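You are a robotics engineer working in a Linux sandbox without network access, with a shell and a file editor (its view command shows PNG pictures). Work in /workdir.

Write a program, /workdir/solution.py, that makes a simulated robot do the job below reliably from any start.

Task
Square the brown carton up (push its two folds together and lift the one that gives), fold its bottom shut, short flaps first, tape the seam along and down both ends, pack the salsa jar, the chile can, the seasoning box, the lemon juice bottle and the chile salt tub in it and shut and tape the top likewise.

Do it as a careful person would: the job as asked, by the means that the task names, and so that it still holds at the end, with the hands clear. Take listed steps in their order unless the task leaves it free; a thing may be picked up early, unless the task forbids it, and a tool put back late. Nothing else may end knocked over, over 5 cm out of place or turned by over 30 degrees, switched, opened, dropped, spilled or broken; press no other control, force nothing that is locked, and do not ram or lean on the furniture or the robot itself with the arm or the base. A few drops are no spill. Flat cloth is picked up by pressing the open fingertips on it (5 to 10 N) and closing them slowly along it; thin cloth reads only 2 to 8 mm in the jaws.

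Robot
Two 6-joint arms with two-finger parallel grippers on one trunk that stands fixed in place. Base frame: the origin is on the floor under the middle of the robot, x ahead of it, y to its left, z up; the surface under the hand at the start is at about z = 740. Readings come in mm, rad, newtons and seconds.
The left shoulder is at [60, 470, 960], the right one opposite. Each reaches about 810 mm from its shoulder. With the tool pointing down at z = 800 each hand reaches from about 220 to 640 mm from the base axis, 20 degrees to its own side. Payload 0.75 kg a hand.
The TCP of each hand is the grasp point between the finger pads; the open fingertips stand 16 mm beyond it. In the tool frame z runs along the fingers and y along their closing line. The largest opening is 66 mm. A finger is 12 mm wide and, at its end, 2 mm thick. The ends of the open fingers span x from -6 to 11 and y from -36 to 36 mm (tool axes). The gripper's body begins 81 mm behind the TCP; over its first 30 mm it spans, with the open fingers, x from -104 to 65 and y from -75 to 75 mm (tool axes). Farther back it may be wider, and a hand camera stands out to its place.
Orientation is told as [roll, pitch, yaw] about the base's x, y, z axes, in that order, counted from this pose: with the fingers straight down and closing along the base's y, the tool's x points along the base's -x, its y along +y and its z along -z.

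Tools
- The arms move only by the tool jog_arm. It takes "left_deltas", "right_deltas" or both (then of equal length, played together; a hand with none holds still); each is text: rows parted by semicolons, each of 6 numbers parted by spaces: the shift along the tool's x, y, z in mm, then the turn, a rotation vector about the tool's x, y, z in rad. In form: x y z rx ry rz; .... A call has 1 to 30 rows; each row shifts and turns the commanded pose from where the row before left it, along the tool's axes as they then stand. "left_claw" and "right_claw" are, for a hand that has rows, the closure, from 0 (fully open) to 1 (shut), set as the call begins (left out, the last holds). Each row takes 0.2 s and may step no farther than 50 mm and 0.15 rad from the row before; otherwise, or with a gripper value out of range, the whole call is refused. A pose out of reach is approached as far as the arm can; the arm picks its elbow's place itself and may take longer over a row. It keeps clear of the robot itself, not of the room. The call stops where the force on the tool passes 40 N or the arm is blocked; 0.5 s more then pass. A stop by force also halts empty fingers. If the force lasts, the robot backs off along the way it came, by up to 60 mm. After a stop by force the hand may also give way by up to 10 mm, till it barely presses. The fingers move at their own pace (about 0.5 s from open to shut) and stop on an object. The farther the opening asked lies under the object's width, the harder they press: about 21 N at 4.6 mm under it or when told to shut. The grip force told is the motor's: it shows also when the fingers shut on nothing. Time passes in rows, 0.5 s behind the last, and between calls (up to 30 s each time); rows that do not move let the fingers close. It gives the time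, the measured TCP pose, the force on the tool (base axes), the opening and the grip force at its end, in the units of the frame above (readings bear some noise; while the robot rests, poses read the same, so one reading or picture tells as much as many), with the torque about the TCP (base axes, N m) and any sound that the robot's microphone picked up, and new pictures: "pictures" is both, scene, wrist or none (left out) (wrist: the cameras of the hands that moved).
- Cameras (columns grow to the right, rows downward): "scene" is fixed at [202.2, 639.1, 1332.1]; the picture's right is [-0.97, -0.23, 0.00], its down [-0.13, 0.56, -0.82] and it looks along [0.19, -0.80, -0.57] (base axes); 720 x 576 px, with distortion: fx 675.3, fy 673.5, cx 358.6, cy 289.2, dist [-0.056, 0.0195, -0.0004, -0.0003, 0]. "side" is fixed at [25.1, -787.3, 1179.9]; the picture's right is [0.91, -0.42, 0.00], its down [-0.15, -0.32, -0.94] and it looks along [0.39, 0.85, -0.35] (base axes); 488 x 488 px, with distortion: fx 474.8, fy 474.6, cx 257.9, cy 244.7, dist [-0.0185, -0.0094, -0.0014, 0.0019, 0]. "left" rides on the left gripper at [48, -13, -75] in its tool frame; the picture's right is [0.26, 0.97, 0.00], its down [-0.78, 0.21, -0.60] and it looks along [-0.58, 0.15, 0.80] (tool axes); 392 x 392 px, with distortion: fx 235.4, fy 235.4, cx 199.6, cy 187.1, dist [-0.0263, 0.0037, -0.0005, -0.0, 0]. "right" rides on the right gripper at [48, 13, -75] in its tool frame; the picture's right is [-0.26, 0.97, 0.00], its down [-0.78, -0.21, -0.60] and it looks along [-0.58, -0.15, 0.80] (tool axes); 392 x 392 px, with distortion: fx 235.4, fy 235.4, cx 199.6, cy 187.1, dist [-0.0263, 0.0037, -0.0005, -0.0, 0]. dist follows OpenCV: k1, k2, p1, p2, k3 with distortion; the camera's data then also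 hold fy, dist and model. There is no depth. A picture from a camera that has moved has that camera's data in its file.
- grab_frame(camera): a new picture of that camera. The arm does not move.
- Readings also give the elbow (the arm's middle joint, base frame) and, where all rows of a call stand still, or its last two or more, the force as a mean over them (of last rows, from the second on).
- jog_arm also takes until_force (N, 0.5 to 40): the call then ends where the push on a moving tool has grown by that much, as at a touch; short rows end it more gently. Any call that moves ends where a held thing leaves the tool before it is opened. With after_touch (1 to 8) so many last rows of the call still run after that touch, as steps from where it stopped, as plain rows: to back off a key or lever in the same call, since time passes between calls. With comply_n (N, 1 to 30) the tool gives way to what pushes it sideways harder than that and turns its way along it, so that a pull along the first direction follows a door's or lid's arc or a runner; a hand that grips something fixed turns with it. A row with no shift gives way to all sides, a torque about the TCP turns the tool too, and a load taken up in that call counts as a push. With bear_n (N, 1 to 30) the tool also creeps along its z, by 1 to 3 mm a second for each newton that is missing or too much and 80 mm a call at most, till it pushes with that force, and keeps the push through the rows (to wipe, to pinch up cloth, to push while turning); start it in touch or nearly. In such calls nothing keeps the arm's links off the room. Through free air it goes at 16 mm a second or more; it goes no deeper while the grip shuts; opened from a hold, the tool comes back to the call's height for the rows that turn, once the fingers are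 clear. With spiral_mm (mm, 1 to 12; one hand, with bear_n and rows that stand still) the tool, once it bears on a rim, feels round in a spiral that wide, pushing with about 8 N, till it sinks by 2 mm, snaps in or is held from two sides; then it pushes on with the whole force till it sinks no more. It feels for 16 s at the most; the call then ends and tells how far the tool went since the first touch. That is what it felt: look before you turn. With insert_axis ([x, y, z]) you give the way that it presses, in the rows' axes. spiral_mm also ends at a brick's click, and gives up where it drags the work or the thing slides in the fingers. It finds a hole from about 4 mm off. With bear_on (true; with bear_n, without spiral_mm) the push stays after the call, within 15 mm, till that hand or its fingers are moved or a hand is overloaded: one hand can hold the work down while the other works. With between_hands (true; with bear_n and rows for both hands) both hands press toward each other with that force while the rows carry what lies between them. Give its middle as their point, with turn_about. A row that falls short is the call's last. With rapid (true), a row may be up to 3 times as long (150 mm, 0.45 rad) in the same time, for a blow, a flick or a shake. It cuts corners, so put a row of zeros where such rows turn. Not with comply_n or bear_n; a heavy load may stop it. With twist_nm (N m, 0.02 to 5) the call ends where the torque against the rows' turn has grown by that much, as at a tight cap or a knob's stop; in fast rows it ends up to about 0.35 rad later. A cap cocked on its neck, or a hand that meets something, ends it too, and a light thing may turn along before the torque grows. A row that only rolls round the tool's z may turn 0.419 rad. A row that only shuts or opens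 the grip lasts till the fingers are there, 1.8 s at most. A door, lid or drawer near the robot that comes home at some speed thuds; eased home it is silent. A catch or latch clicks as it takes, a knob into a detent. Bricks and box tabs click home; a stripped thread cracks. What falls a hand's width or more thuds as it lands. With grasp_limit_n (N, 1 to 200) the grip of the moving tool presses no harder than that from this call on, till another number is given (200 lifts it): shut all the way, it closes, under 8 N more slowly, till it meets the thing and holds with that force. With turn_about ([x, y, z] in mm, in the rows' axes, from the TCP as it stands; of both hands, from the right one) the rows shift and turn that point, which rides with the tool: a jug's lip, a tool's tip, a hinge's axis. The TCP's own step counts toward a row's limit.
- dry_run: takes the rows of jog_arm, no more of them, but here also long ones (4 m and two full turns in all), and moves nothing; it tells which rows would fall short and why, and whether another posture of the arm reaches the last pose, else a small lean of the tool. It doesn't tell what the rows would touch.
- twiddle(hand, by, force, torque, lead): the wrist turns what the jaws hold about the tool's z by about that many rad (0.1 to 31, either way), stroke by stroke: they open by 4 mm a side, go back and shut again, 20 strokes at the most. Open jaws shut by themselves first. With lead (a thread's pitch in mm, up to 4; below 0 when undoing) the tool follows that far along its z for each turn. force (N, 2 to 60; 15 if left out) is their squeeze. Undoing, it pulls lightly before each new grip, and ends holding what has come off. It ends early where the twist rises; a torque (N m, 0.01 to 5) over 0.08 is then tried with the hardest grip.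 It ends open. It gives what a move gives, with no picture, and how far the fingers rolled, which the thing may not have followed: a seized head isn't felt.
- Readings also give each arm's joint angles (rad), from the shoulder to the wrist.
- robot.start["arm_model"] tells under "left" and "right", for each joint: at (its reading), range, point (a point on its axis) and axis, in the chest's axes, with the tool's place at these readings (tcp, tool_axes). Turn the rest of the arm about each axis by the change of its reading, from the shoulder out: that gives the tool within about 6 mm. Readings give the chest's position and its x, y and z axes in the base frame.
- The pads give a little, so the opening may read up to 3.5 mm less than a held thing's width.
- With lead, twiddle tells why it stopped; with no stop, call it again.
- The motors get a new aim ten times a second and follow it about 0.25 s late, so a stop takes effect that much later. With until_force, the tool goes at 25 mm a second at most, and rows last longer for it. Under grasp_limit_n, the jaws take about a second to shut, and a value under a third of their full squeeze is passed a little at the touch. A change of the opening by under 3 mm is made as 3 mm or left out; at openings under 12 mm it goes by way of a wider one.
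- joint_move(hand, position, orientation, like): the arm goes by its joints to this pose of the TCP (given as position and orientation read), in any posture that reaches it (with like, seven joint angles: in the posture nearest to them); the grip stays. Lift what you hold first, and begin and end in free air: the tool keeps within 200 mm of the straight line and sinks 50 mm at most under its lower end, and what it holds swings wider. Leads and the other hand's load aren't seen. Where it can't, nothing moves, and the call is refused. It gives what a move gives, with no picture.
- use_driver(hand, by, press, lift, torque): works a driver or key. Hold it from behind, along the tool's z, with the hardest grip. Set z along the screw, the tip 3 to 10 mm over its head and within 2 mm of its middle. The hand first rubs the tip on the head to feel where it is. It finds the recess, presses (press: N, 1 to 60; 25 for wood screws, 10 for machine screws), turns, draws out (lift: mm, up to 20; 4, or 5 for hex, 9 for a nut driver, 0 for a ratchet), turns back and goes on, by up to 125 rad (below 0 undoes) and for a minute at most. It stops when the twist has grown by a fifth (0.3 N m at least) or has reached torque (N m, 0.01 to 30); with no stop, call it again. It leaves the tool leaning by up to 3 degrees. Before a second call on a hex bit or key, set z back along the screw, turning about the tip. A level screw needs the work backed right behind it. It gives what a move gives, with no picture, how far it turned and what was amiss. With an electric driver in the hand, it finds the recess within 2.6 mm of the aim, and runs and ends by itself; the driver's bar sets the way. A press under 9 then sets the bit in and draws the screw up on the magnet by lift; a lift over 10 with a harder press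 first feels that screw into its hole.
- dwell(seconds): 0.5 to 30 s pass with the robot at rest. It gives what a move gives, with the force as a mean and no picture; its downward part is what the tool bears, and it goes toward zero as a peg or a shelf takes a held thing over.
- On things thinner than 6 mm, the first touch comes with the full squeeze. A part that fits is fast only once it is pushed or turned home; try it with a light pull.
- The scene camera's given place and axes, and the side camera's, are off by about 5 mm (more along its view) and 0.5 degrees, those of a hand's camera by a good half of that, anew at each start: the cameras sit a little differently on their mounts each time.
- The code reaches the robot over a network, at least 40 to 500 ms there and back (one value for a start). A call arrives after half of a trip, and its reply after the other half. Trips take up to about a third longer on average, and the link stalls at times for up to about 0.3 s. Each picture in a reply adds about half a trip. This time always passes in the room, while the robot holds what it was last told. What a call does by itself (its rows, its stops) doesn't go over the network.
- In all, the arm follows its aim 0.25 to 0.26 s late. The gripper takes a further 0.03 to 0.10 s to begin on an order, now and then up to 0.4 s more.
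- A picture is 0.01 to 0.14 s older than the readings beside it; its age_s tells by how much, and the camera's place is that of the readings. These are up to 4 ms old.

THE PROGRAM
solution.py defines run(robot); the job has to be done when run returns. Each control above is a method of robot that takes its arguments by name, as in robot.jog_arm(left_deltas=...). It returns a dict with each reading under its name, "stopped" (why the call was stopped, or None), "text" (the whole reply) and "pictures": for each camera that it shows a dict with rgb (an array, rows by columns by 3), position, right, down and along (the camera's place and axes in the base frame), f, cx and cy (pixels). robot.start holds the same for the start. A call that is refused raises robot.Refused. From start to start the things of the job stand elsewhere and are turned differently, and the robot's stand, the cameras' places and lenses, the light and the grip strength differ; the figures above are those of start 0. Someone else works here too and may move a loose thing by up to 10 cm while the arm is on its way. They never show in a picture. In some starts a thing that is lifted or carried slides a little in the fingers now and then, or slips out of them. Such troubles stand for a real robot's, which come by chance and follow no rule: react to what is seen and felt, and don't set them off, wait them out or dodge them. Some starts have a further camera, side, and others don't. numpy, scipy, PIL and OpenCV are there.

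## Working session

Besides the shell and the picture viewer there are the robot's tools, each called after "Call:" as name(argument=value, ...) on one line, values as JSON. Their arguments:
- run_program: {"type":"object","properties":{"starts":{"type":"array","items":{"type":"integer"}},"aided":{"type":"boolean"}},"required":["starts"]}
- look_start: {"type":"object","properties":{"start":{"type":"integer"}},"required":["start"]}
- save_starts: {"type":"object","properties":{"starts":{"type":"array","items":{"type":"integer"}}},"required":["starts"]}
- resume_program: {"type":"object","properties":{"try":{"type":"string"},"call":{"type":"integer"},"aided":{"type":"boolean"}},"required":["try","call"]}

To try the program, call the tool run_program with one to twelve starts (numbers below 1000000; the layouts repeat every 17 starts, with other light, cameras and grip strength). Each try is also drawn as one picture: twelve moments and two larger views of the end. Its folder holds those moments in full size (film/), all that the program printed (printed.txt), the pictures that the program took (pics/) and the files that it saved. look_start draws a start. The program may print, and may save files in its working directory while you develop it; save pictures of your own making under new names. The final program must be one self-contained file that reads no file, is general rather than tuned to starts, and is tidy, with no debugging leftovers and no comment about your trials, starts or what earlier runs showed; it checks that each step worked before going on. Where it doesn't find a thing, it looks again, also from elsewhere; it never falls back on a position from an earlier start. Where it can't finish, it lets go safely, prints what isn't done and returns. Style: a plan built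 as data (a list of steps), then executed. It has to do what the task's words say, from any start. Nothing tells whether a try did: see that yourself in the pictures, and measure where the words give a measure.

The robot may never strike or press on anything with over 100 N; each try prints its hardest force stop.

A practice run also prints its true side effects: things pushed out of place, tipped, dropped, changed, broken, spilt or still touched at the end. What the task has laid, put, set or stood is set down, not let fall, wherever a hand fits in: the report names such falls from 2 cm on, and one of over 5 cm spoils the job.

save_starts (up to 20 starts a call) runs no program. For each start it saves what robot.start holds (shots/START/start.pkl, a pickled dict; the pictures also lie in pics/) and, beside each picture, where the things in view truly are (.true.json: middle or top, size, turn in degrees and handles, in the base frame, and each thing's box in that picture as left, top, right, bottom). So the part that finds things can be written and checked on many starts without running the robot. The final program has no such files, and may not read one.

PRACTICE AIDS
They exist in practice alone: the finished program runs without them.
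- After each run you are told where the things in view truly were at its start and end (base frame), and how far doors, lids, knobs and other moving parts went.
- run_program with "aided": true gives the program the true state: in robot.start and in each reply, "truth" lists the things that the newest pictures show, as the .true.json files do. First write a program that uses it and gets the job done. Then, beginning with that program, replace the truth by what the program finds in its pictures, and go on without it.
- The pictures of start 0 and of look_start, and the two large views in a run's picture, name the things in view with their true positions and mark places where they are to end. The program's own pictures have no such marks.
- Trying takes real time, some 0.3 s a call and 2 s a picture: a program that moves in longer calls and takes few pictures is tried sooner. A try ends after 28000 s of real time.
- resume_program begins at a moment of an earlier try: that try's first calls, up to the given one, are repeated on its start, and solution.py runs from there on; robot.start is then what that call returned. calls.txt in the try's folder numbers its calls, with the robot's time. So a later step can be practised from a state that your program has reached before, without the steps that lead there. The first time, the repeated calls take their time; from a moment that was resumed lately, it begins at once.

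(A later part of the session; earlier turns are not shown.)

```bash
cd /workdir; ls; ls dev; cat solution.py
```

```text
dev
pics
runs
shots
solution.py
start0
__pycache__
base.py
cam.py
fake.py
geo.py
layouts.py
mont.py
prep.py
import sys; sys.path.insert(0,'/workdir/dev')
from prep import *
def run(robot):
    b=Dev(robot)
    st=lambda n,s=False: status(b,n,s)
    st('s'); C,u,v=carton(b); h='left'
    R=frame(-UP,x=-v); P=C+35*u
    b.fly({h:tipat(P+60*UP,R)},{h:0}); b.to(h,*tipat(P+2*UP,R),step=10); st('press')
    Q=rv(UP*rad(-15))
    b.to(h,*tipat(P+2*UP,Q@R),turn=0.04); st('rot')
    b.to(h,*tipat(P+2*UP+[0,30,0],R),turn=0.04,step=5); st('rot')
    b.to(h,*tipat(P+2*UP+[-17,66,0],R),step=5); st('drag')
    b.by(h,(0,0,70)); st('up'); C,u,v=carton(b)
    oR=(0,-34,16)
    def RR(lean): return frame(-u*np.sin(rad(lean))-UP*np.cos(rad(lean)),x=-v)
    RL=frame(-v*np.sin(rad(25))-UP*np.cos(rad(25)),x=-u); oL=(0,2*np.sign(-RL[:,1]@v),16)
    E=C+119*v+15*u; CR=C+105*u+70*v
    def tip(): p,R=b.pose(h); d=p+R@oL-E; return np.array([d@u,d@v,d[2]]).round(1)
    b.fly({h:tipat(E+60*UP,RL,oL),'right':tipat(CR+160*u+70*UP,RR(20),oR)},{h:1,'right':0})
    for d in (-6,-3,0,2.5,5,7.5):
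        b.to(h,*tipat(E+d*v+26*UP,RL,oL))
        b.settle(h,*tipat(E+d*v+18*UP,RL,oL),tol=1,n=3); t0=tip()
        b.by(h,(0,0,-24),step=6); print('tip',t0,tip())
        if d==-6: z0=tip()[2]
        elif tip()[2]<z0-4: break
    b.by(h,(0,0,-5),step=3); b.pic(h,'LL'); print(tip())
    b.to('right',*tipat(CR+158*u-4*UP,RR(25),oR),step=10); st('a0')
    b.to('right',*tipat(CR+128*u+1*UP,RR(25),oR),step=4); st('a1',True)
    def arc(a,r=130): return tipat(CR+2*UP+r*(u*np.cos(rad(a))+UP*np.sin(rad(a))),RR(min(25+a,60)),oR)
    for k,a in enumerate([10,20,32,45]):
        b.to('right',*arc(a),step=5); st(f'b{k}',True); print(tip())
```

```bash
cd /workdir; cat dev/base.py; cat dev/geo.py; cat dev/prep.py
```

```text
import numpy as np, json, os, sys, time, pickle
from scipy.spatial.transform import Rotation as Rot
np.set_printoptions(precision=2, suppress=True, linewidth=200)
R0 = np.diag([-1.0, 1.0, -1.0])
def rpy2R(o): return Rot.from_euler('xyz', o).as_matrix() @ R0
def R2rpy(R): return Rot.from_matrix(R @ R0).as_euler('xyz')
def rv(v): return Rot.from_rotvec(v).as_matrix()
def logR(R): return Rot.from_matrix(R).as_rotvec()
def unit(v): v=np.asarray(v,float); return v/np.linalg.norm(v)
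def frame(z, y=None, x=None):
    z=unit(z)
    if y is not None:
        y=np.asarray(y,float); y=unit(y-z*(y@z)); x=np.cross(y,z)
    else:
        x=np.asarray(x,float); x=unit(x-z*(x@z)); y=np.cross(z,x)
    return np.column_stack([x,y,z])
def pose(r,h): return np.array(r[h+'_position'],float), rpy2R(r[h+'_orientation'])
def rows_between(p0,R0_,p1,R1,step=40,turn=0.12,n=None):
    w=logR(R0_.T@R1)
    if n is None: n=max(1,int(np.ceil(max(np.linalg.norm(p1-p0)/step,np.linalg.norm(w)/turn))))
    rows=[];R=R0_
    for i in range(n):
        rows.append(np.r_[R.T@((p1-p0)/n), w/n]); R=R@rv(w/n)
    return rows
def txt(rows): return '; '.join(' '.join('%.4f'%v for v in r) for r in rows)

class Kin:
    """product of exponentials from arm_model"""
    def __init__(s, m, chest):
        idx=[0,1,3,4,5,6]
        s.q0=np.array(m['at'])[idx]; s.lim=np.array(m['range'])[idx]
        s.pt=np.array(m['point'])[idx]+chest; s.ax=np.array([unit(a) for a in np.array(m['axis'])[idx]])
        s.p0=np.array(m['tcp'])+chest
        u,_,vt=np.linalg.svd(np.array(m['tool_axes']).T); s.R0=u@vt
    def chain(s,q):
        R=np.eye(3); t=np.zeros(3); pts=[]; axs=[]
        for i in range(6):
            pts.append(R@s.pt[i]+t); axs.append(R@s.ax[i])
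            Ri=rv(s.ax[i]*(q[i]-s.q0[i]))
            t=R@(s.pt[i]-Ri@s.pt[i])+t; R=R@Ri
        return R@s.p0+t, R@s.R0, np.array(pts), np.array(axs)
    def fk(s,q): return s.chain(q)[:2]
    def jac(s,q):
        p,R,pts,axs=s.chain(q)
        return np.vstack([np.cross(axs,p-pts).T,axs.T])
    def ik(s,p,R,q,iters=60):
        q=np.array(q,float); W=np.array([1,1,1,200,200,200.])
        for _ in range(iters):
            pc,Rc,pts,axs=s.chain(q)
            e=np.r_[p-pc,logR(R@Rc.T)]*W
            if np.linalg.norm(e)<0.05: break
            J=np.vstack([np.cross(axs,pc-pts).T,axs.T])*W[:,None]
            dq=J.T@np.linalg.solve(J@J.T+25*np.eye(6),e)
            dq*=min(1,0.3/np.abs(dq).max())
            q=np.clip(q+dq,s.lim[:,0],s.lim[:,1])
        return q,np.linalg.norm(e)
def q6(r,h): return np.array(r[h+'_joint angles'])[[0,1,3,4,5,6]]
def q7(q): return [float(v) for v in np.insert(q,2,0.0)]

class Bot:
    def __init__(s,robot):
        s.robot=robot; s.r=robot.start; s.log=[]
        s.cmd={h:pose(s.r,h) for h in('left','right')}
        s.npic=0; s.mem={}; s.hist={}; s.truth=s.r.get('truth')
        if s.r.get('time_s',0)>0:
            import glob
            key=(s.r['time_s'],tuple(s.r['right_position']),tuple(s.r['left_position']))
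            near=lambda k: abs(k[0]-key[0])<0.15 and np.abs(np.r_[k[1],k[2]]-np.r_[key[1],key[2]]).max()<1.0
            for f in sorted(glob.glob('/workdir/runs/*/hist.pkl'))[::-1]:
                try: H=pickle.load(open(f,'rb'))
                except Exception: continue
                ks=[k for k in H if near(k)]
                if ks: s.cmd,s.mem=pickle.loads(H[ks[0]]); break
            else: print('no saved state')
    def save(s):
        key=(s.r['time_s'],tuple(s.r['right_position']),tuple(s.r['left_position']))
        if (type(s.robot).__name__=='Fake'): return
        s.hist[key]=pickle.dumps((s.cmd,s.mem)); pickle.dump(s.hist,open('hist.pkl','wb'))
        s.log.append({k:v for k,v in s.r.items() if k not in('pictures','text')}); pickle.dump(s.log,open('replies.pkl','wb'))
    def pose(s,h): return pose(s.r,h)
    def force(s,h): return np.array(s.r.get(h+'_mean force',s.r[h+'_wrist_force']))
    def jog(s,paths,claw={},**kw):
        """paths: hand -> list of (p,R) row poses"""
        n=max(len(v) for v in paths.values())
        for i0 in range(0,n,30):
            args=dict(kw); new={}
            m=min(30,n-i0)
            for h,pl in paths.items():
                p,R=s.cmd[h]; rows=[]
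                for i in range(i0,i0+m):
                    p1,R1=pl[min(i,len(pl)-1)]
                    rows.append(np.r_[R.T@(p1-p),logR(R.T@R1)]); p,R=p1,R1
                args[h+'_deltas']=txt(rows); new[h]=(p,R)
                if h in claw: args[h+'_claw']=claw[h]
            s.r=s.robot.jog_arm(**args)
            s.cmd.update(new)
            if s.r['stopped']:
                print('  STOP',s.r['stopped'])
                for h in paths: s.cmd[h]=s.pose(h)
                s.save(); break
            s.save()
        return s.r
    def line(s,a,b,step=40,turn=0.12,n=None):
        (p0,Ra),(p1,Rb)=a,b; p1=np.array(p1,float)
        w=logR(Ra.T@Rb)
        if n is None: n=max(1,int(np.ceil(max(np.linalg.norm(p1-p0)/step,np.linalg.norm(w)/turn))))
        return [(p0+(p1-p0)*k/n,Ra@rv(w*k/n)) for k in range(1,n+1)]
    def go(s,tg,claw={},step=40,turn=0.12,**kw):
        tg={h:(np.array(p,float),R if R is not None else s.cmd[h][1]) for h,(p,R) in tg.items()}
        n=max(len(s.line(s.cmd[h],tg[h],step,turn)) for h in tg)
        return s.jog({h:s.line(s.cmd[h],tg[h],n=n) for h in tg},claw,**kw)
    def to(s,h,p,R=None,claw=None,**kw):
        return s.go({h:(p,R)},{h:claw} if claw is not None else {},**kw)
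    def by(s,h,d,claw=None,**kw):
        return s.to(h,s.cmd[h][0]+np.array(d,float),None,claw,**kw)
    def claw(s,h,c,**kw): return s.jog({h:[s.cmd[h]]*2},{h:c},**kw)
    def settle(s,h,p,R=None,tol=1.5,n=4):
        p=np.array(p,float)
        for i in range(n):
            pm,Rm=s.pose(h); e=p-pm
            w=logR(R@Rm.T) if R is not None else np.zeros(3)
            if np.linalg.norm(e)<tol and np.linalg.norm(w)<0.015: break
            pc,Rc=s.cmd[h]; s.to(h,pc+e,rv(w)@Rc)
    def show(s,tag=''):
        o=f"{tag} t={s.r['time_s']}"
        for h in('left','right'):
            o+=f" | {h[0]} p={s.pose(h)[0].round(0)} d={(s.cmd[h][0]-s.pose(h)[0]).round(0)} F={s.force(h).round(0)} g={s.r[h+'_finger_gap']}"
        print(o)
    def pic(s,cam,name=None):
        r=s.robot.grab_frame(camera=cam); pic=r['pictures'][cam]
        s.truth=r.get('truth')
        if name and not (type(s.robot).__name__=='Fake'):
            from PIL import Image
            Image.fromarray(pic['rgb']).save(name+'.png')
            pickle.dump(dict(pic=pic,r={k:v for k,v in s.r.items() if k!='pictures'},truth=r.get('truth'),cmd=dict(s.cmd)),open(name+'.pkl','wb'))
        return pic
def thing(truth,name):
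    for t in truth or []:
        if t['name']==name: return t
def brief(truth):
    o=''
    for t in truth or []:
        n=t['name'].replace('brown carton','').strip() or 'carton'
        if 'now' in t: o+=f" {''.join(w[0] for w in n.split()).upper()}={t['now']:.0f}"
        elif n in('carton','red tape gun'): o+=f" {n}{np.array(t['centre']).astype(int)} yaw{t['yaw']:.0f} tilt{t['tilt']}"
    return o
CAMR={'left':np.array([[0.26,0.97,0.0],[-0.78,0.21,-0.60],[-0.58,0.15,0.80]]).T,'right':np.array([[-0.26,0.97,0.0],[-0.78,-0.21,-0.60],[-0.58,-0.15,0.80]]).T}
CAMP={'left':np.array([48,-13,-75.]),'right':np.array([48,13,-75.])}

def gun_pose(truth):
    from scipy.optimize import least_squares
    g=thing(truth,'red tape gun'); c=np.array(g['centre']); d=np.array(g['handles'][0])-c
    hg=np.array([-93.8,-16.9,0]); best=None
    def f(w):
        R=rv(w); x=R[:,0]; hx=np.hypot(x[0],x[1])
        dy=(np.degrees(np.arctan2(x[1],x[0]))-g['yaw']+180)%360-180
        return np.r_[R@hg-d, 2*(np.degrees(np.arccos(np.clip(R[2,2],-1,1)))-g['tilt']), dy*hx*(hx>0.3)]
    rng=np.random.default_rng(0); sols=[]
    for k in range(12):
        r=least_squares(f,Rot.random(random_state=rng).as_rotvec()); sols.append((r.cost,rv(r.x)))
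    sols.sort(key=lambda a:a[0])
    return c,sols
ROLLER=np.array([141.5,-50.5,0])
def gun_in_tool(b,h='right',prior=None):
    c,sols=gun_pose(b.truth); p,R=b.pose(h)
    good=[S for cost,S in sols if cost<sols[0][0]+4]
    Rg=max(good,key=lambda S:(R.T@S)[1,1] if prior is None else np.trace(prior.T@R.T@S))
    return R.T@(c+Rg@ROLLER-p), R.T@Rg
def gunR(n_deg,travel):
    """gun rotation: plane vertical, travel dir horizontal; n = direction of 'down' in gun frame"""
    t=unit(travel); d=np.array([0,0,-1.]); n=np.radians(n_deg)
    x=d*np.cos(n)+t*np.sin(n); y=d*np.sin(n)-t*np.cos(n)
    return np.column_stack([x,y,np.cross(x,y)])
def tool_for(G,roller,Rg):
    R=Rg@G[1].T; return np.array(roller,float)-R@G[0],R
def look(h,target,campos,up=(0,0,1)):
    """tool pose so the hand camera at campos looks at target; picture 'up' (tool +x side) roughly along up"""
    z=unit(np.array(target,float)-campos); d=-np.array(up,float); d=unit(d-z*(d@z)); Rc=np.column_stack([np.cross(d,z),d,z])
    u,_,vt=np.linalg.svd(CAMR[h]); R=Rc@(u@vt).T
    return np.array(campos,float)-R@CAMP[h],R

def tipat(tip,R,off=(0,0,16)):
    return np.array(tip,float)-R@np.array(off,float),R
def rad(d): return np.radians(d)
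UP=np.array([0,0,1.])
def hdir(deg): return np.array([np.cos(rad(deg)),np.sin(rad(deg)),0.])
def wall(t):
    for n,f in (('left wall',lambda a:a),('right wall',lambda a:a),('back wall',lambda a:180-a)):
        w=thing(t,'brown carton '+n)
        if w: return f(w['now'])
def status(b,n,save=False,cam='scene'):
    b.pic(cam,n if save else None); t=b.truth; c=thing(t,'brown carton')
    fl=''.join(f" {''.join(w[0] for w in x['name'].split()[2:4]).upper()}={x['now']:.0f}" for x in t if 'flap' in x['name'] and abs(x['now'])>2)
    b.show(f"{n} {c and [int(v) for v in c['centre']]} yaw{c and c['yaw']} tilt{c and c['tilt']} a={wall(t)}{fl}")
from base import *
def boxpts(lo,hi,d=8):
    g=[np.linspace(a,b,max(2,int(np.ceil((b-a)/d))+1)) for a,b in zip(lo,hi)]
    P=np.stack(np.meshgrid(*g,indexing='ij'),-1).reshape(-1,3)
    return P[((P<=np.array(lo)+1e-6)|(P>=np.array(hi)-1e-6)).any(1)]
def hand_points(gap,side):
    """tool frame; returns dict part->points"""
    F=[]
    for t in np.arange(0,86,6.):
        w=min(6+22*t/58,28); yi=gap/2+min(t,60)*0.1; yo=gap/2+2+min(t,60)*0.42
        for s in(-1,1):
            for x in np.linspace(-w,w,3):
                F+= [(x,s*yi,16-t),(x,s*yo,16-t)]
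    cy=-13 if side=='left' else 13
    return dict(finger=np.array(F),rail=boxpts((-22,-75,-92),(22,75,-69)),cam=boxpts((44,cy-10,-89),(65,cy+10,-66)),
        mount=boxpts((-112,-33,-129),(-22,33,-89)),body=boxpts((-35,-32,-230),(35,32,-92),14))
GROC={'salsa jar':(28,76),'chile can':(27,60),'lemon juice bottle':(21,84),'chile salt tub':(21.5,82),'seasoning box':(42,78)}
def sd_cyl(P,c,r,top): 
    a=np.hypot(P[:,0]-c[0],P[:,1]-c[1])-r; z=P[:,2]-top
    return np.where((a>0)&(z>0),np.hypot(a,z),np.maximum(a,z))
def sd_box(P,c,yaw,sx,sy,top):
    u=hdir(yaw); v=np.cross(UP,u); d=P-np.r_[c[:2],0]
    q=np.stack([abs(d@u)-sx/2,abs(d@v)-sy/2,P[:,2]-top],1)
def obstacles(T,skip=()):
    O={'table':lambda P:P[:,2]-740,'platform':lambda P:sd_box(P,np.array([-135,0]),0,600,1200,833)}
    for n,t in T.items():
        if n in skip: continue
        if n=='seasoning box': O[n]=lambda P,t=t:sd_box(P,np.array(t['centre']),t['yaw'],76,34,818)
        elif n in GROC: O[n]=lambda P,t=t,n=n:sd_cyl(P,t['centre'],GROC[n][0],740+GROC[n][1])
        elif n=='red tape gun':
            c=np.array(t['centre']); u=hdir(t['yaw']); v=np.cross(UP,u)
            O['roll']=lambda P,c=c,u=u,v=v:sd_cyl(P,c+36*u+8.5*v,54,798)
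            O['handle']=lambda P,c=c,u=u,v=v,t=t:sd_box(P,c-89*u-17*v,t['yaw'],128,20,784)
            O['nose']=lambda P,c=c,u=u,v=v,t=t:sd_box(P,c+115*u-35*v,t['yaw'],80,60,795)
    return O
def clearance(h,p,R,gap,O,thr=6):
    out=[]
    for part,P in hand_points(gap,h).items():
        W=p+P@R.T
        for n,f in O.items():
            if part=='finger' and n=='table': continue
            d=f(W).min()
            if d<thr: out.append((n,part,round(float(d))))
    return out
class Dev(Bot):
    def __init__(s,robot):
        super().__init__(robot); s.mem.setdefault('T',{}); s.mem.setdefault('skip',[]); s.note(s.r.get('truth'))
        st=robot.start
        if 'arm_model' in st: s.mem['kin']={h:Kin(st['arm_model'][h],np.array(st['chest position'])) for h in('left','right')}
        s.kin=s.mem.get('kin')
    def note(s,truth):
        for t in truth or []: s.mem['T'][t['name']]=t
    def pic(s,cam,name=None):
        p=super().pic(cam,name); s.note(s.truth); return p
    def T(s,n): return s.mem['T'].get(n)
    def jog(s,paths,claw={},**kw):
        O=obstacles(s.mem['T'],s.mem['skip'])
        for h,pl in paths.items():
            gap=66*(1-claw[h]) if h in claw else s.r[h+'_finger_gap']; worst={}
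            for p,R in pl[::-2]:
                for n,part,d in clearance(h,p,R,gap,O,0): worst[n,part]=min(d,worst.get((n,part),9))
            if worst: print('  COLL',h,worst)
            if s.kin:
                q,e=s.follow(h,pl)
                if e>3:
                    print('  IK',h,round(e),q)
                    if not (type(s.robot).__name__=='Fake'): raise SystemError('ik')
        return super().jog(paths,claw,**kw)
    def iks(s,h,p,R):
        K=s.kin[h]; out=[]; q0=q6(s.r,h)
        for f in (0,1.4,-1.4):
            for w in (1.2,0.4,-0.6):
                for ro in (-2.2,0,2.2):
                    q,e=K.ik(np.array(p,float),R,[q0[0],0.5,1.4,f,w,ro],40)
                    if e<1 and not any(abs(q-o).max()<0.05 for o in out): out.append(q)
        return out
    def follow(s,h,pl,q=None):
        q=q6(s.r,h) if q is None else q; worst=0
        for p,R in pl: q,e=s.kin[h].ik(p,R,q,15); worst=max(worst,e)
        return q,worst
    def route(s,h,p,R,step=45,turn=0.14):
        """straight line; rolls the long way round if the short way hits a limit"""
        p0,Ra=s.cmd[h]; p=np.array(p,float)
        ax=np.cross(Ra[:,2],R[:,2]); ang=np.arctan2(np.linalg.norm(ax),Ra[:,2]@R[:,2]); sw=unit(ax)*ang if ang>1e-6 else np.zeros(3)
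        ro=logR((rv(sw)@Ra).T@R)[2]; best=None
        for r in (ro,ro-np.sign(ro)*2*np.pi):
            n=max(1,int(np.ceil(max(np.linalg.norm(p-p0)/step,np.hypot(ang,r)/turn))))
            pl=[(p0+(p-p0)*k/n,rv(sw*k/n)@Ra@rv([0,0,r*k/n])) for k in range(1,n+1)]
            e=s.follow(h,pl)[1]
            if e<2: return pl
            if best is None or e<best[0]: best=(e,pl)
        return best[1]
    def fly(s,tg,claw={},**kw):
        return s.jog({h:s.route(h,*t) for h,t in tg.items()},claw,**kw)
    def hop(s,h,p,R,q=None):
        if q is None: q=min(s.iks(h,p,R),key=lambda q:abs(q-q6(s.r,h)).sum())
        s.r=s.robot.joint_move(hand=h,position=[float(x) for x in p],orientation=[float(x) for x in R2rpy(R)],like=q7(q))
        s.cmd[h]=(np.array(p,float),R); s.save()
from geo import *
SH={'left':np.array([60,470,0.]),'right':np.array([60,-470,0.])}
DOWN=frame(-UP,x=(-1,0,0))
def park(b,h,name,spot,lean):
    b.mem['skip']=list(GROC)
    for k in range(2):
        t=b.T(name); c=np.array(t['centre']); top=t['foot_top_z'][1]
        def R(at):
            d=unit((at-SH[h])*[1,1,0]); 
            if name=='seasoning box' and at is c: d=hdir(t['yaw']); d*=np.sign(d@(at-SH[h]))
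            return frame(d*np.sin(rad(lean))-UP*np.cos(rad(lean)),x=-d)
        g=np.r_[c[:2],top-(18 if 'lemon' not in name else 36)]; Rg=R(c)
        b.fly({h:(np.r_[g[:2],880],Rg)},{h:0}); b.to(h,g+50*UP); b.settle(h,g+50*UP,Rg,tol=2,n=1)
        b.pic(h)
        if np.linalg.norm(b.T(name)['centre']-c)<3: break
    b.by(h,(0,0,-50),step=15); b.claw(h,1); z0=b.pose(h)[0][2]
    b.by(h,(0,0,195)); s=np.array([*spot,0.])
    b.fly({h:(np.r_[spot,z0+195],R(s))}); b.by(h,(0,0,-105),step=12); b.claw(h,0); b.by(h,(0,0,80))
def clear7(b):
    b.pic('scene'); b.pic('side')
    park(b,'left','salsa jar',(60,240),0)
    park(b,'left','seasoning box',(20,140),0)
    park(b,'left','chile can',(90,60),20)
    b.fly({'left':((330,280,980),DOWN)})
    park(b,'right','chile salt tub',(50,-220),15)
    park(b,'right','lemon juice bottle',(60,-110),20)
    b.fly({'right':((330,-200,980),DOWN)})
def carton(b):
    c=b.T('brown carton'); C=np.array(c['centre']); C[2]=740; u=hdir(c['yaw']); return C,u,np.cross(UP,u)
```

View /workdir/start0/pics/000_scene.png

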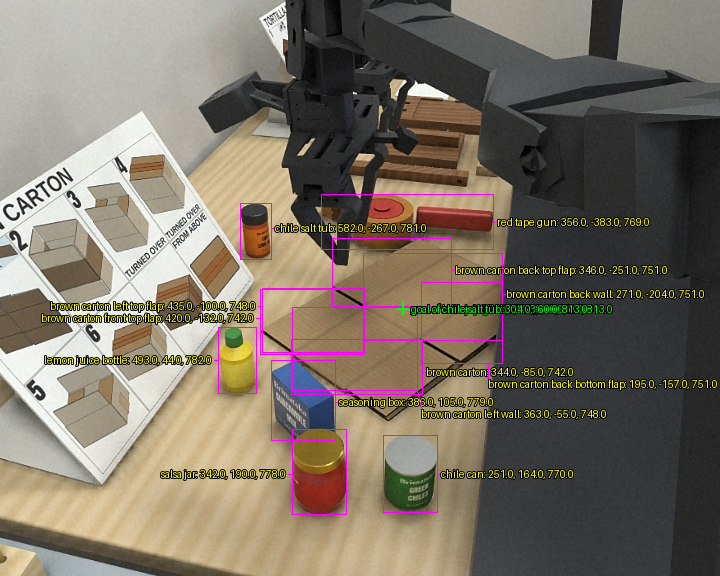

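```bash
cd /workdir; ls runs/038*; cat runs/038*/printed.txt; tail -30 runs/038*/calls.txt; ls start0/pics shots/7 shots/7/pics; cat dev/fake.py
```

```text
LL.pkl
LL.png
a1.pkl
a1.png
b0.pkl
b0.png
b1.pkl
b1.png
b2.pkl
b2.png
b3.pkl
b3.png
calls.txt
film
film.png
hist.pkl
pics
printed.txt
replies.pkl
solution.py
s [315, 75, 742] yaw-90.0 tilt0 a=2.0 t=103.7 | l p=[329. 280. 979.] d=[ 1. -0.  1.] F=[-0. -0.  1.] g=65.9 | r p=[ 326. -201.  982.] d=[ 4.  1. -2.] F=[-6. -6. -4.] g=65.7
press [315, 75, 742] yaw-90.0 tilt0 a=2.0 t=108.6 | l p=[319.  38. 766.] d=[-4.  2. -8.] F=[ 1.  2. 10.] g=65.7 | r p=[ 327. -201.  982.] d=[ 3.  1. -2.] F=[-5. -5. -2.] g=65.7
rot [316, 74, 742] yaw-90.0 tilt0 a=2.0 t=111.4 | l p=[318.  37. 766.] d=[-3.  3. -8.] F=[-4.  6. 15.] g=65.9 | r p=[ 327. -200.  982.] d=[ 3.  0. -2.] F=[-4. -4. -2.] g=65.7
rot [309, 92, 742] yaw-89.0 tilt0 a=2.0 t=114.2 | l p=[317.  58. 766.] d=[-2. 12. -8.] F=[  7. -14.   8.] g=65.2 | r p=[ 327. -200.  982.] d=[ 3.  0. -2.] F=[-5. -3. -1.] g=65.7
drag [294, 127, 742] yaw-88.0 tilt0 a=2.0 t=117.2 | l p=[302.  95. 767.] d=[-4. 11. -9.] F=[  7. -13.   8.] g=65.2 | r p=[ 327. -200.  982.] d=[ 3.  0. -2.] F=[-4. -4. -1.] g=65.7
up [293, 131, 742] yaw-88.0 tilt0 a=2.0 t=119.0 | l p=[298. 110. 816.] d=[-0. -4. 12.] F=[ 1. -0. -6.] g=65.9 | r p=[ 328. -200.  982.] d=[ 2.  0. -2.] F=[-3. -4. -1.] g=65.7
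tip [ 0.4 -7.9 18.3] [ 1.2 -7.   6.6]
tip [-0.1 -2.3 18. ] [ 2.6  1.3 10.7]
tip [ 0.2  0.8 18.3] [ 0.1  1.4 -0.5]
[ 0.1  1.4 -0.9]
a0 [293, 130, 742] yaw-88.0 tilt0 a=2.0 t=143.6 | l p=[423. 121. 753.] d=[ -2.   3. -10.] F=[-12.  10.  14.] g=0.0 | r p=[ 374. -102.  773.] d=[-3. -4. -8.] F=[ 1. -1. 14.] g=65.5
a1 [293, 130, 742] yaw-88.0 tilt0 a=2.0 t=146.6 | l p=[423. 120. 753.] d=[ -2.   3. -10.] F=[-11.   9.  15.] g=0.0 | r p=[373. -81. 773.] d=[-3.  6. -3.] F=[ -8. -12.   6.] g=65.9
b0 [294, 131, 742] yaw-88.0 tilt0 a=6.4 t=149.7 | l p=[423. 121. 753.] d=[ -3.   3. -10.] F=[-9.  8. 14.] g=0.0 | r p=[376. -90. 786.] d=[-6.  9. 11.] F=[12.  3. -8.] g=65.9
[-0.3  2.  -1. ]
b1 [295, 131, 746] yaw-88.0 tilt2 a=11.5 FT=-8 t=152.3 | l p=[424. 121. 753.] d=[ -4.   2. -11.] F=[-8.  7. 14.] g=0.0 | r p=[376. -94. 803.] d=[-6. 13. 19.] F=[ 12.   0. -15.] g=65.9
[-0.3  2.8 -0.8]
b2 [297, 132, 755] yaw-88.0 tilt7 a=12.2 FT=-20 BB=5 FB=3 t=155.2 | l p=[424. 122. 757.] d=[ -4.   2. -14.] F=[-8.  7. 20.] g=0.0 | r p=[378. -95. 823.] d=[-8. 18. 25.] F=[  9.  -6. -15.] g=65.9
[-0.9  3.3  2.9]
b3 [299, 132, 760] yaw-88.0 tilt10 a=14.0 FT=-26 RT=3 BB=7 FB=6 t=158.1 | l p=[425. 122. 759.] d=[ -5.   2. -17.] F=[-8.  8. 23.] g=0.0 | r p=[381. -88. 838.] d=[-11.  28.  33.] F=[  4. -13. -19.] g=65.9
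[-1.   4.   5.3]
70 119.0 s jog_arm
71 119.4 s grab_frame
72 123.0 s jog_arm
73 124.1 s jog_arm
74 125.2 s jog_arm
75 126.4 s jog_arm
76 127.5 s jog_arm
77 129.2 s jog_arm
78 130.3 s jog_arm
79 131.4 s jog_arm
80 132.5 s jog_arm
81 134.2 s jog_arm
82 135.2 s jog_arm
83 136.3 s jog_arm
84 137.4 s jog_arm
85 139.1 s jog_arm
86 140.4 s jog_arm
87 140.7 s grab_frame
88 143.6 s jog_arm
89 144.0 s grab_frame
90 146.6 s jog_arm
91 147.1 s grab_frame
92 149.7 s jog_arm
93 150.0 s grab_frame
94 152.3 s jog_arm
95 152.7 s grab_frame
96 155.2 s jog_arm
97 155.6 s grab_frame
98 158.1 s jog_arm
99 158.5 s grab_frame
shots/7:
pics
start.pkl

shots/7/pics:
000_left.json
000_left.png
000_left.true.json
000_right.json
000_right.png
000_right.true.json
000_scene.json
000_scene.png
000_scene.true.json
000_side.json
000_side.png
000_side.true.json

start0/pics:
000_left.json
000_left.png
000_right.json
000_right.png
000_scene.json
000_scene.png
000_side.json
000_side.png
"""kinematic stand-in: python3 dev/fake.py START  |  python3 dev/fake.py RUN TIME"""
import sys,glob; sys.path.insert(0,'/workdir/dev'); sys.path.insert(0,'/workdir')
from geo import *
class Refused(Exception): pass
class Fake:
    fake=1; Refused=Refused
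    def __init__(s,a):
        if len(a)==1:
            s.start=pickle.load(open(f'/workdir/shots/{a[0]}/start.pkl','rb'))
            T={}
            for f in glob.glob(f'/workdir/shots/{a[0]}/pics/*.true.json'): T.update({t['name']:t for t in json.load(open(f))['things']})
            s.truth=s.start['truth']=list(T.values()); st=s.start
        else:
            d=glob.glob(f'/workdir/runs/{a[0]}_*')[0]; L=pickle.load(open(d+'/replies.pkl','rb'))
            s.start=min(L,key=lambda r:abs(r['time_s']-float(a[1]))); st=pickle.load(open(f"/workdir/shots/{int(d.split('start')[1])%17}/start.pkl",'rb'))
            H=pickle.load(open(d+'/hist.pkl','rb')); ks=sorted(H); k=[k for k in ks if k[0]>=s.start['time_s']-0.01]
            s.truth=list(pickle.loads(H[k[min(1,len(k)-1)]])[1]['T'].values()); s.cmd0=pickle.loads(H[k[0]])[0]
        s.K={h:Kin(st['arm_model'][h],np.array(st['chest position'])) for h in('left','right')}
        s.r={k:v for k,v in s.start.items() if k!='pictures'}; s.cmd=getattr(s,'cmd0',None) or {h:pose(s.r,h) for h in s.K}
    def put(s,h,q):
        p,R=s.cmd[h]; s.r[h+'_position']=list(p); s.r[h+'_orientation']=list(R2rpy(R)); s.r[h+'_joint angles']=q7(q); s.r['stopped']=None; s.r['text']=''
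    def jog_arm(s,**k):
        for h in s.K:
            if h+'_deltas' in k:
                p,R=s.cmd[h]; q=q6(s.r,h)
                for row in k[h+'_deltas'].split(';'):
                    v=np.array(row.split(),float); p=p+R@v[:3]; R=R@rv(v[3:]); q,e=s.K[h].ik(p,R,q,15)
                    assert np.linalg.norm(v[:3])<=50.01 and np.linalg.norm(v[3:])<=0.1501,v
                s.cmd[h]=(p,R); s.put(h,q)
                if h+'_claw' in k: s.r[h+'_finger_gap']=66*(1-k[h+'_claw'])
        return dict(s.r)
    def joint_move(s,hand,position,orientation,like):
        s.cmd[hand]=(np.array(position),rpy2R(orientation)); s.put(hand,np.array(like)[[0,1,3,4,5,6]]); return dict(s.r)
    def dwell(s,seconds): return dict(s.r)
    def grab_frame(s,camera): return dict(s.r,truth=s.truth,pictures={camera:{}})
import solution, base, builtins
base.Bot.show=lambda s,tag='': print(tag.split()[0] if tag else '',end=' ')
solution.run(Fake(sys.argv[1:]))
```

```bash
cd /workdir; for d in runs/00* runs/01[0-4]*; do echo $d: $(ls $d/*.png | xargs -n1 basename | tr '\n' ' '); done; ls pics | head -30; cat shots/7/pics/000_scene.true.json | python3 -c "
import json,sys
d=json.load(sys.stdin)
for t in d['things']: print(t)
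print({k:v for k,v in d.items() if k!='things'})"
```

```text
runs/002_start0: film.png
runs/003_start5: film.png g0.png g1.png g2.png g3.png g4.png g5.png g6.png g7.png g8.png s0.png
runs/004_start7: a0.png a1.png a2.png a3.png a4.png film.png s0.png s1.png s2.png
runs/005_start7: film.png l0.png l1.png l2.png l3.png l4.png l5.png l6.png l7.png l8.png s1.png
runs/006_start7: a0.png a1.png a2.png b0.png b1.png b2.png b3.png c.png film.png s1.png
runs/007_start7: a0.png a1.png b0.png b1.png b2.png b3.png b4.png b5.png b6.png c0.png c1.png c2.png film.png
runs/008_start7: b0.png b1.png b2.png b3.png b4.png b5.png b6.png b7.png b8.png film.png
runs/009_start7: 0b.png 0d0.png 0d1.png 0d2.png 1b.png 1d0.png 1d1.png 1d2.png 2b.png 2d0.png 2d1.png 2d2.png 3b.png 3d0.png 3d1.png 3d2.png film.png
runs/010_start7: d0.png d1.png d2.png d3.png film.png
runs/011_start7: d0.png d1.png film.png
runs/012_start7: film.png g0.png g1.png g2.png g3.png g4.png s0.png s1.png s2.png s3.png s4.png
runs/013_start7: a0.png a1.png b0.png b1.png b2.png b3.png film.png l0.png l1.png l2.png
runs/014_start7: a.png b.png c0.png c1.png c2.png c3.png c4.png c5.png c6.png d.png e.png film.png
a.png
board.png
gun.png
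layouts.png
m.png
m0.png
m1.png
m2.png
t_0.png
t_1.png
t_2.png
t_3.png
t_4.png
t_5.png
t_6.png
t_a1.png
t_b0.png
t_b1.png
t_b2.png
t_b3.png
t_b4.png
t_c0.png
t_c1.png
{'name': 'brown carton', 'centre': [315.0, 75.0, 742.0], 'size': [210.0, 106.0, 4.0], 'yaw': -90.0, 'tilt': 0, 'foot_top_z': [740.0, 743.0], 'box': [330, 350, 451, 414]}
{'name': 'salsa jar', 'centre': [417.0, 287.0, 778.0], 'size': [56.0, 56.0, 76.0], 'yaw': 28.0, 'tilt': 0, 'foot_top_z': [740.0, 816.0], 'box': [413, 450, 463, 511]}
{'name': 'brown carton inside', 'top': [268.0, 75.0, 813.0], 'size': [198.0, 128.0], 'yaw': -90.0}
{'name': 'chile can', 'centre': [499.0, 32.0, 770.0], 'size': [54.0, 54.0, 60.0], 'yaw': 83.0, 'tilt': 0, 'foot_top_z': [740.0, 800.0], 'box': [237, 368, 281, 423]}
{'name': 'seasoning box', 'centre': [526.0, 219.0, 779.0], 'size': [76.0, 34.0, 78.0], 'yaw': 67.0, 'tilt': 0, 'foot_top_z': [740.0, 818.0], 'box': [314, 459, 363, 545]}
{'name': 'lemon juice bottle', 'centre': [474.0, -83.0, 782.0], 'size': [42.0, 42.0, 84.0], 'yaw': -48.0, 'tilt': 0, 'foot_top_z': [740.0, 824.0], 'box': [205, 309, 240, 357]}
{'name': 'chile salt tub', 'centre': [490.0, -160.0, 781.0], 'size': [43.0, 43.0, 82.0], 'yaw': -90.0, 'tilt': 0, 'foot_top_z': [740.0, 822.0], 'box': [161, 280, 201, 332]}
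{'name': 'brown carton back wall', 'centre': [315.0, -65.0, 751.0], 'moves': 'turns', 'axis': [-1.0, 0.0, 0.0], 'pivot': [315.0, -170.0, 749.0], 'now': 178.0, 'shut_open': [90.0, 0.0], 'box': [243, 237, 383, 351]}
{'name': 'brown carton back top flap', 'centre': [404.0, -65.0, 751.0], 'handles': [[431.0, -65.0, 751.0]], 'moves': 'turns', 'axis': [0.0, 1.0, 0.0], 'pivot': [368.0, -65.0, 751.0], 'now': 0.0, 'shut_open': [90.0, 0.0], 'box': [210, 272, 331, 379]}
{'name': 'brown carton back bottom flap', 'centre': [226.0, -65.0, 751.0], 'handles': [[199.0, -99.0, 751.0]], 'moves': 'turns', 'axis': [0.0, -1.0, 0.0], 'pivot': [262.0, -65.0, 751.0], 'now': 0.0, 'shut_open': [90.0, 0.0], 'box': [295, 216, 409, 308]}
{'name': 'red tape gun', 'centre': [356.0, -283.0, 769.0], 'size': [307.0, 125.0, 58.0], 'yaw': 5.0, 'tilt': 0, 'foot_top_z': [740.0, 798.0], 'handles': [[264.0, -308.0, 769.0]], 'box': [108, 168, 268, 273]}
{'name': 'brown carton front top flap', 'centre': [404.0, 75.0, 742.0], 'handles': [[431.0, 75.0, 742.0]], 'moves': 'turns', 'axis': [0.0, -1.0, 0.0], 'pivot': [368.0, 75.0, 742.0], 'now': 0.0, 'shut_open': [90.0, 0.0], 'box': [267, 350, 399, 446]}
{'name': 'brown carton left wall', 'centre': [315.0, 110.0, 748.0], 'moves': 'turns', 'axis': [-1.0, 0.0, 0.0], 'pivot': [315.0, 40.0, 749.0], 'now': 2.0, 'shut_open': [90.0, 0.0], 'box': [334, 310, 449, 412]}
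{'name': 'brown carton left top flap', 'centre': [400.0, 110.0, 748.0], 'handles': [[427.0, 110.0, 748.0]], 'moves': 'turns', 'axis': [0.0, 1.0, -0.03], 'pivot': [364.0, 110.0, 748.0], 'now': 0.0, 'shut_open': [90.0, 0.0], 'box': [300, 349, 401, 443]}
{'name': 'brown carton front bottom flap', 'centre': [226.0, 75.0, 742.0], 'handles': [[199.0, 109.0, 742.0]], 'moves': 'turns', 'axis': [0.0, 1.0, 0.0], 'pivot': [262.0, 75.0, 742.0], 'now': 0.0, 'shut_open': [90.0, 0.0], 'box': [382, 286, 479, 366]}
{'name': 'brown carton left bottom flap', 'centre': [230.0, 110.0, 748.0], 'handles': [[203.0, 88.0, 749.0]], 'moves': 'turns', 'axis': [0.0, -1.0, 0.03], 'pivot': [266.0, 110.0, 748.0], 'now': 0.0, 'shut_open': [90.0, 0.0], 'box': [382, 288, 477, 366]}
{'time_s': 0.0}
```

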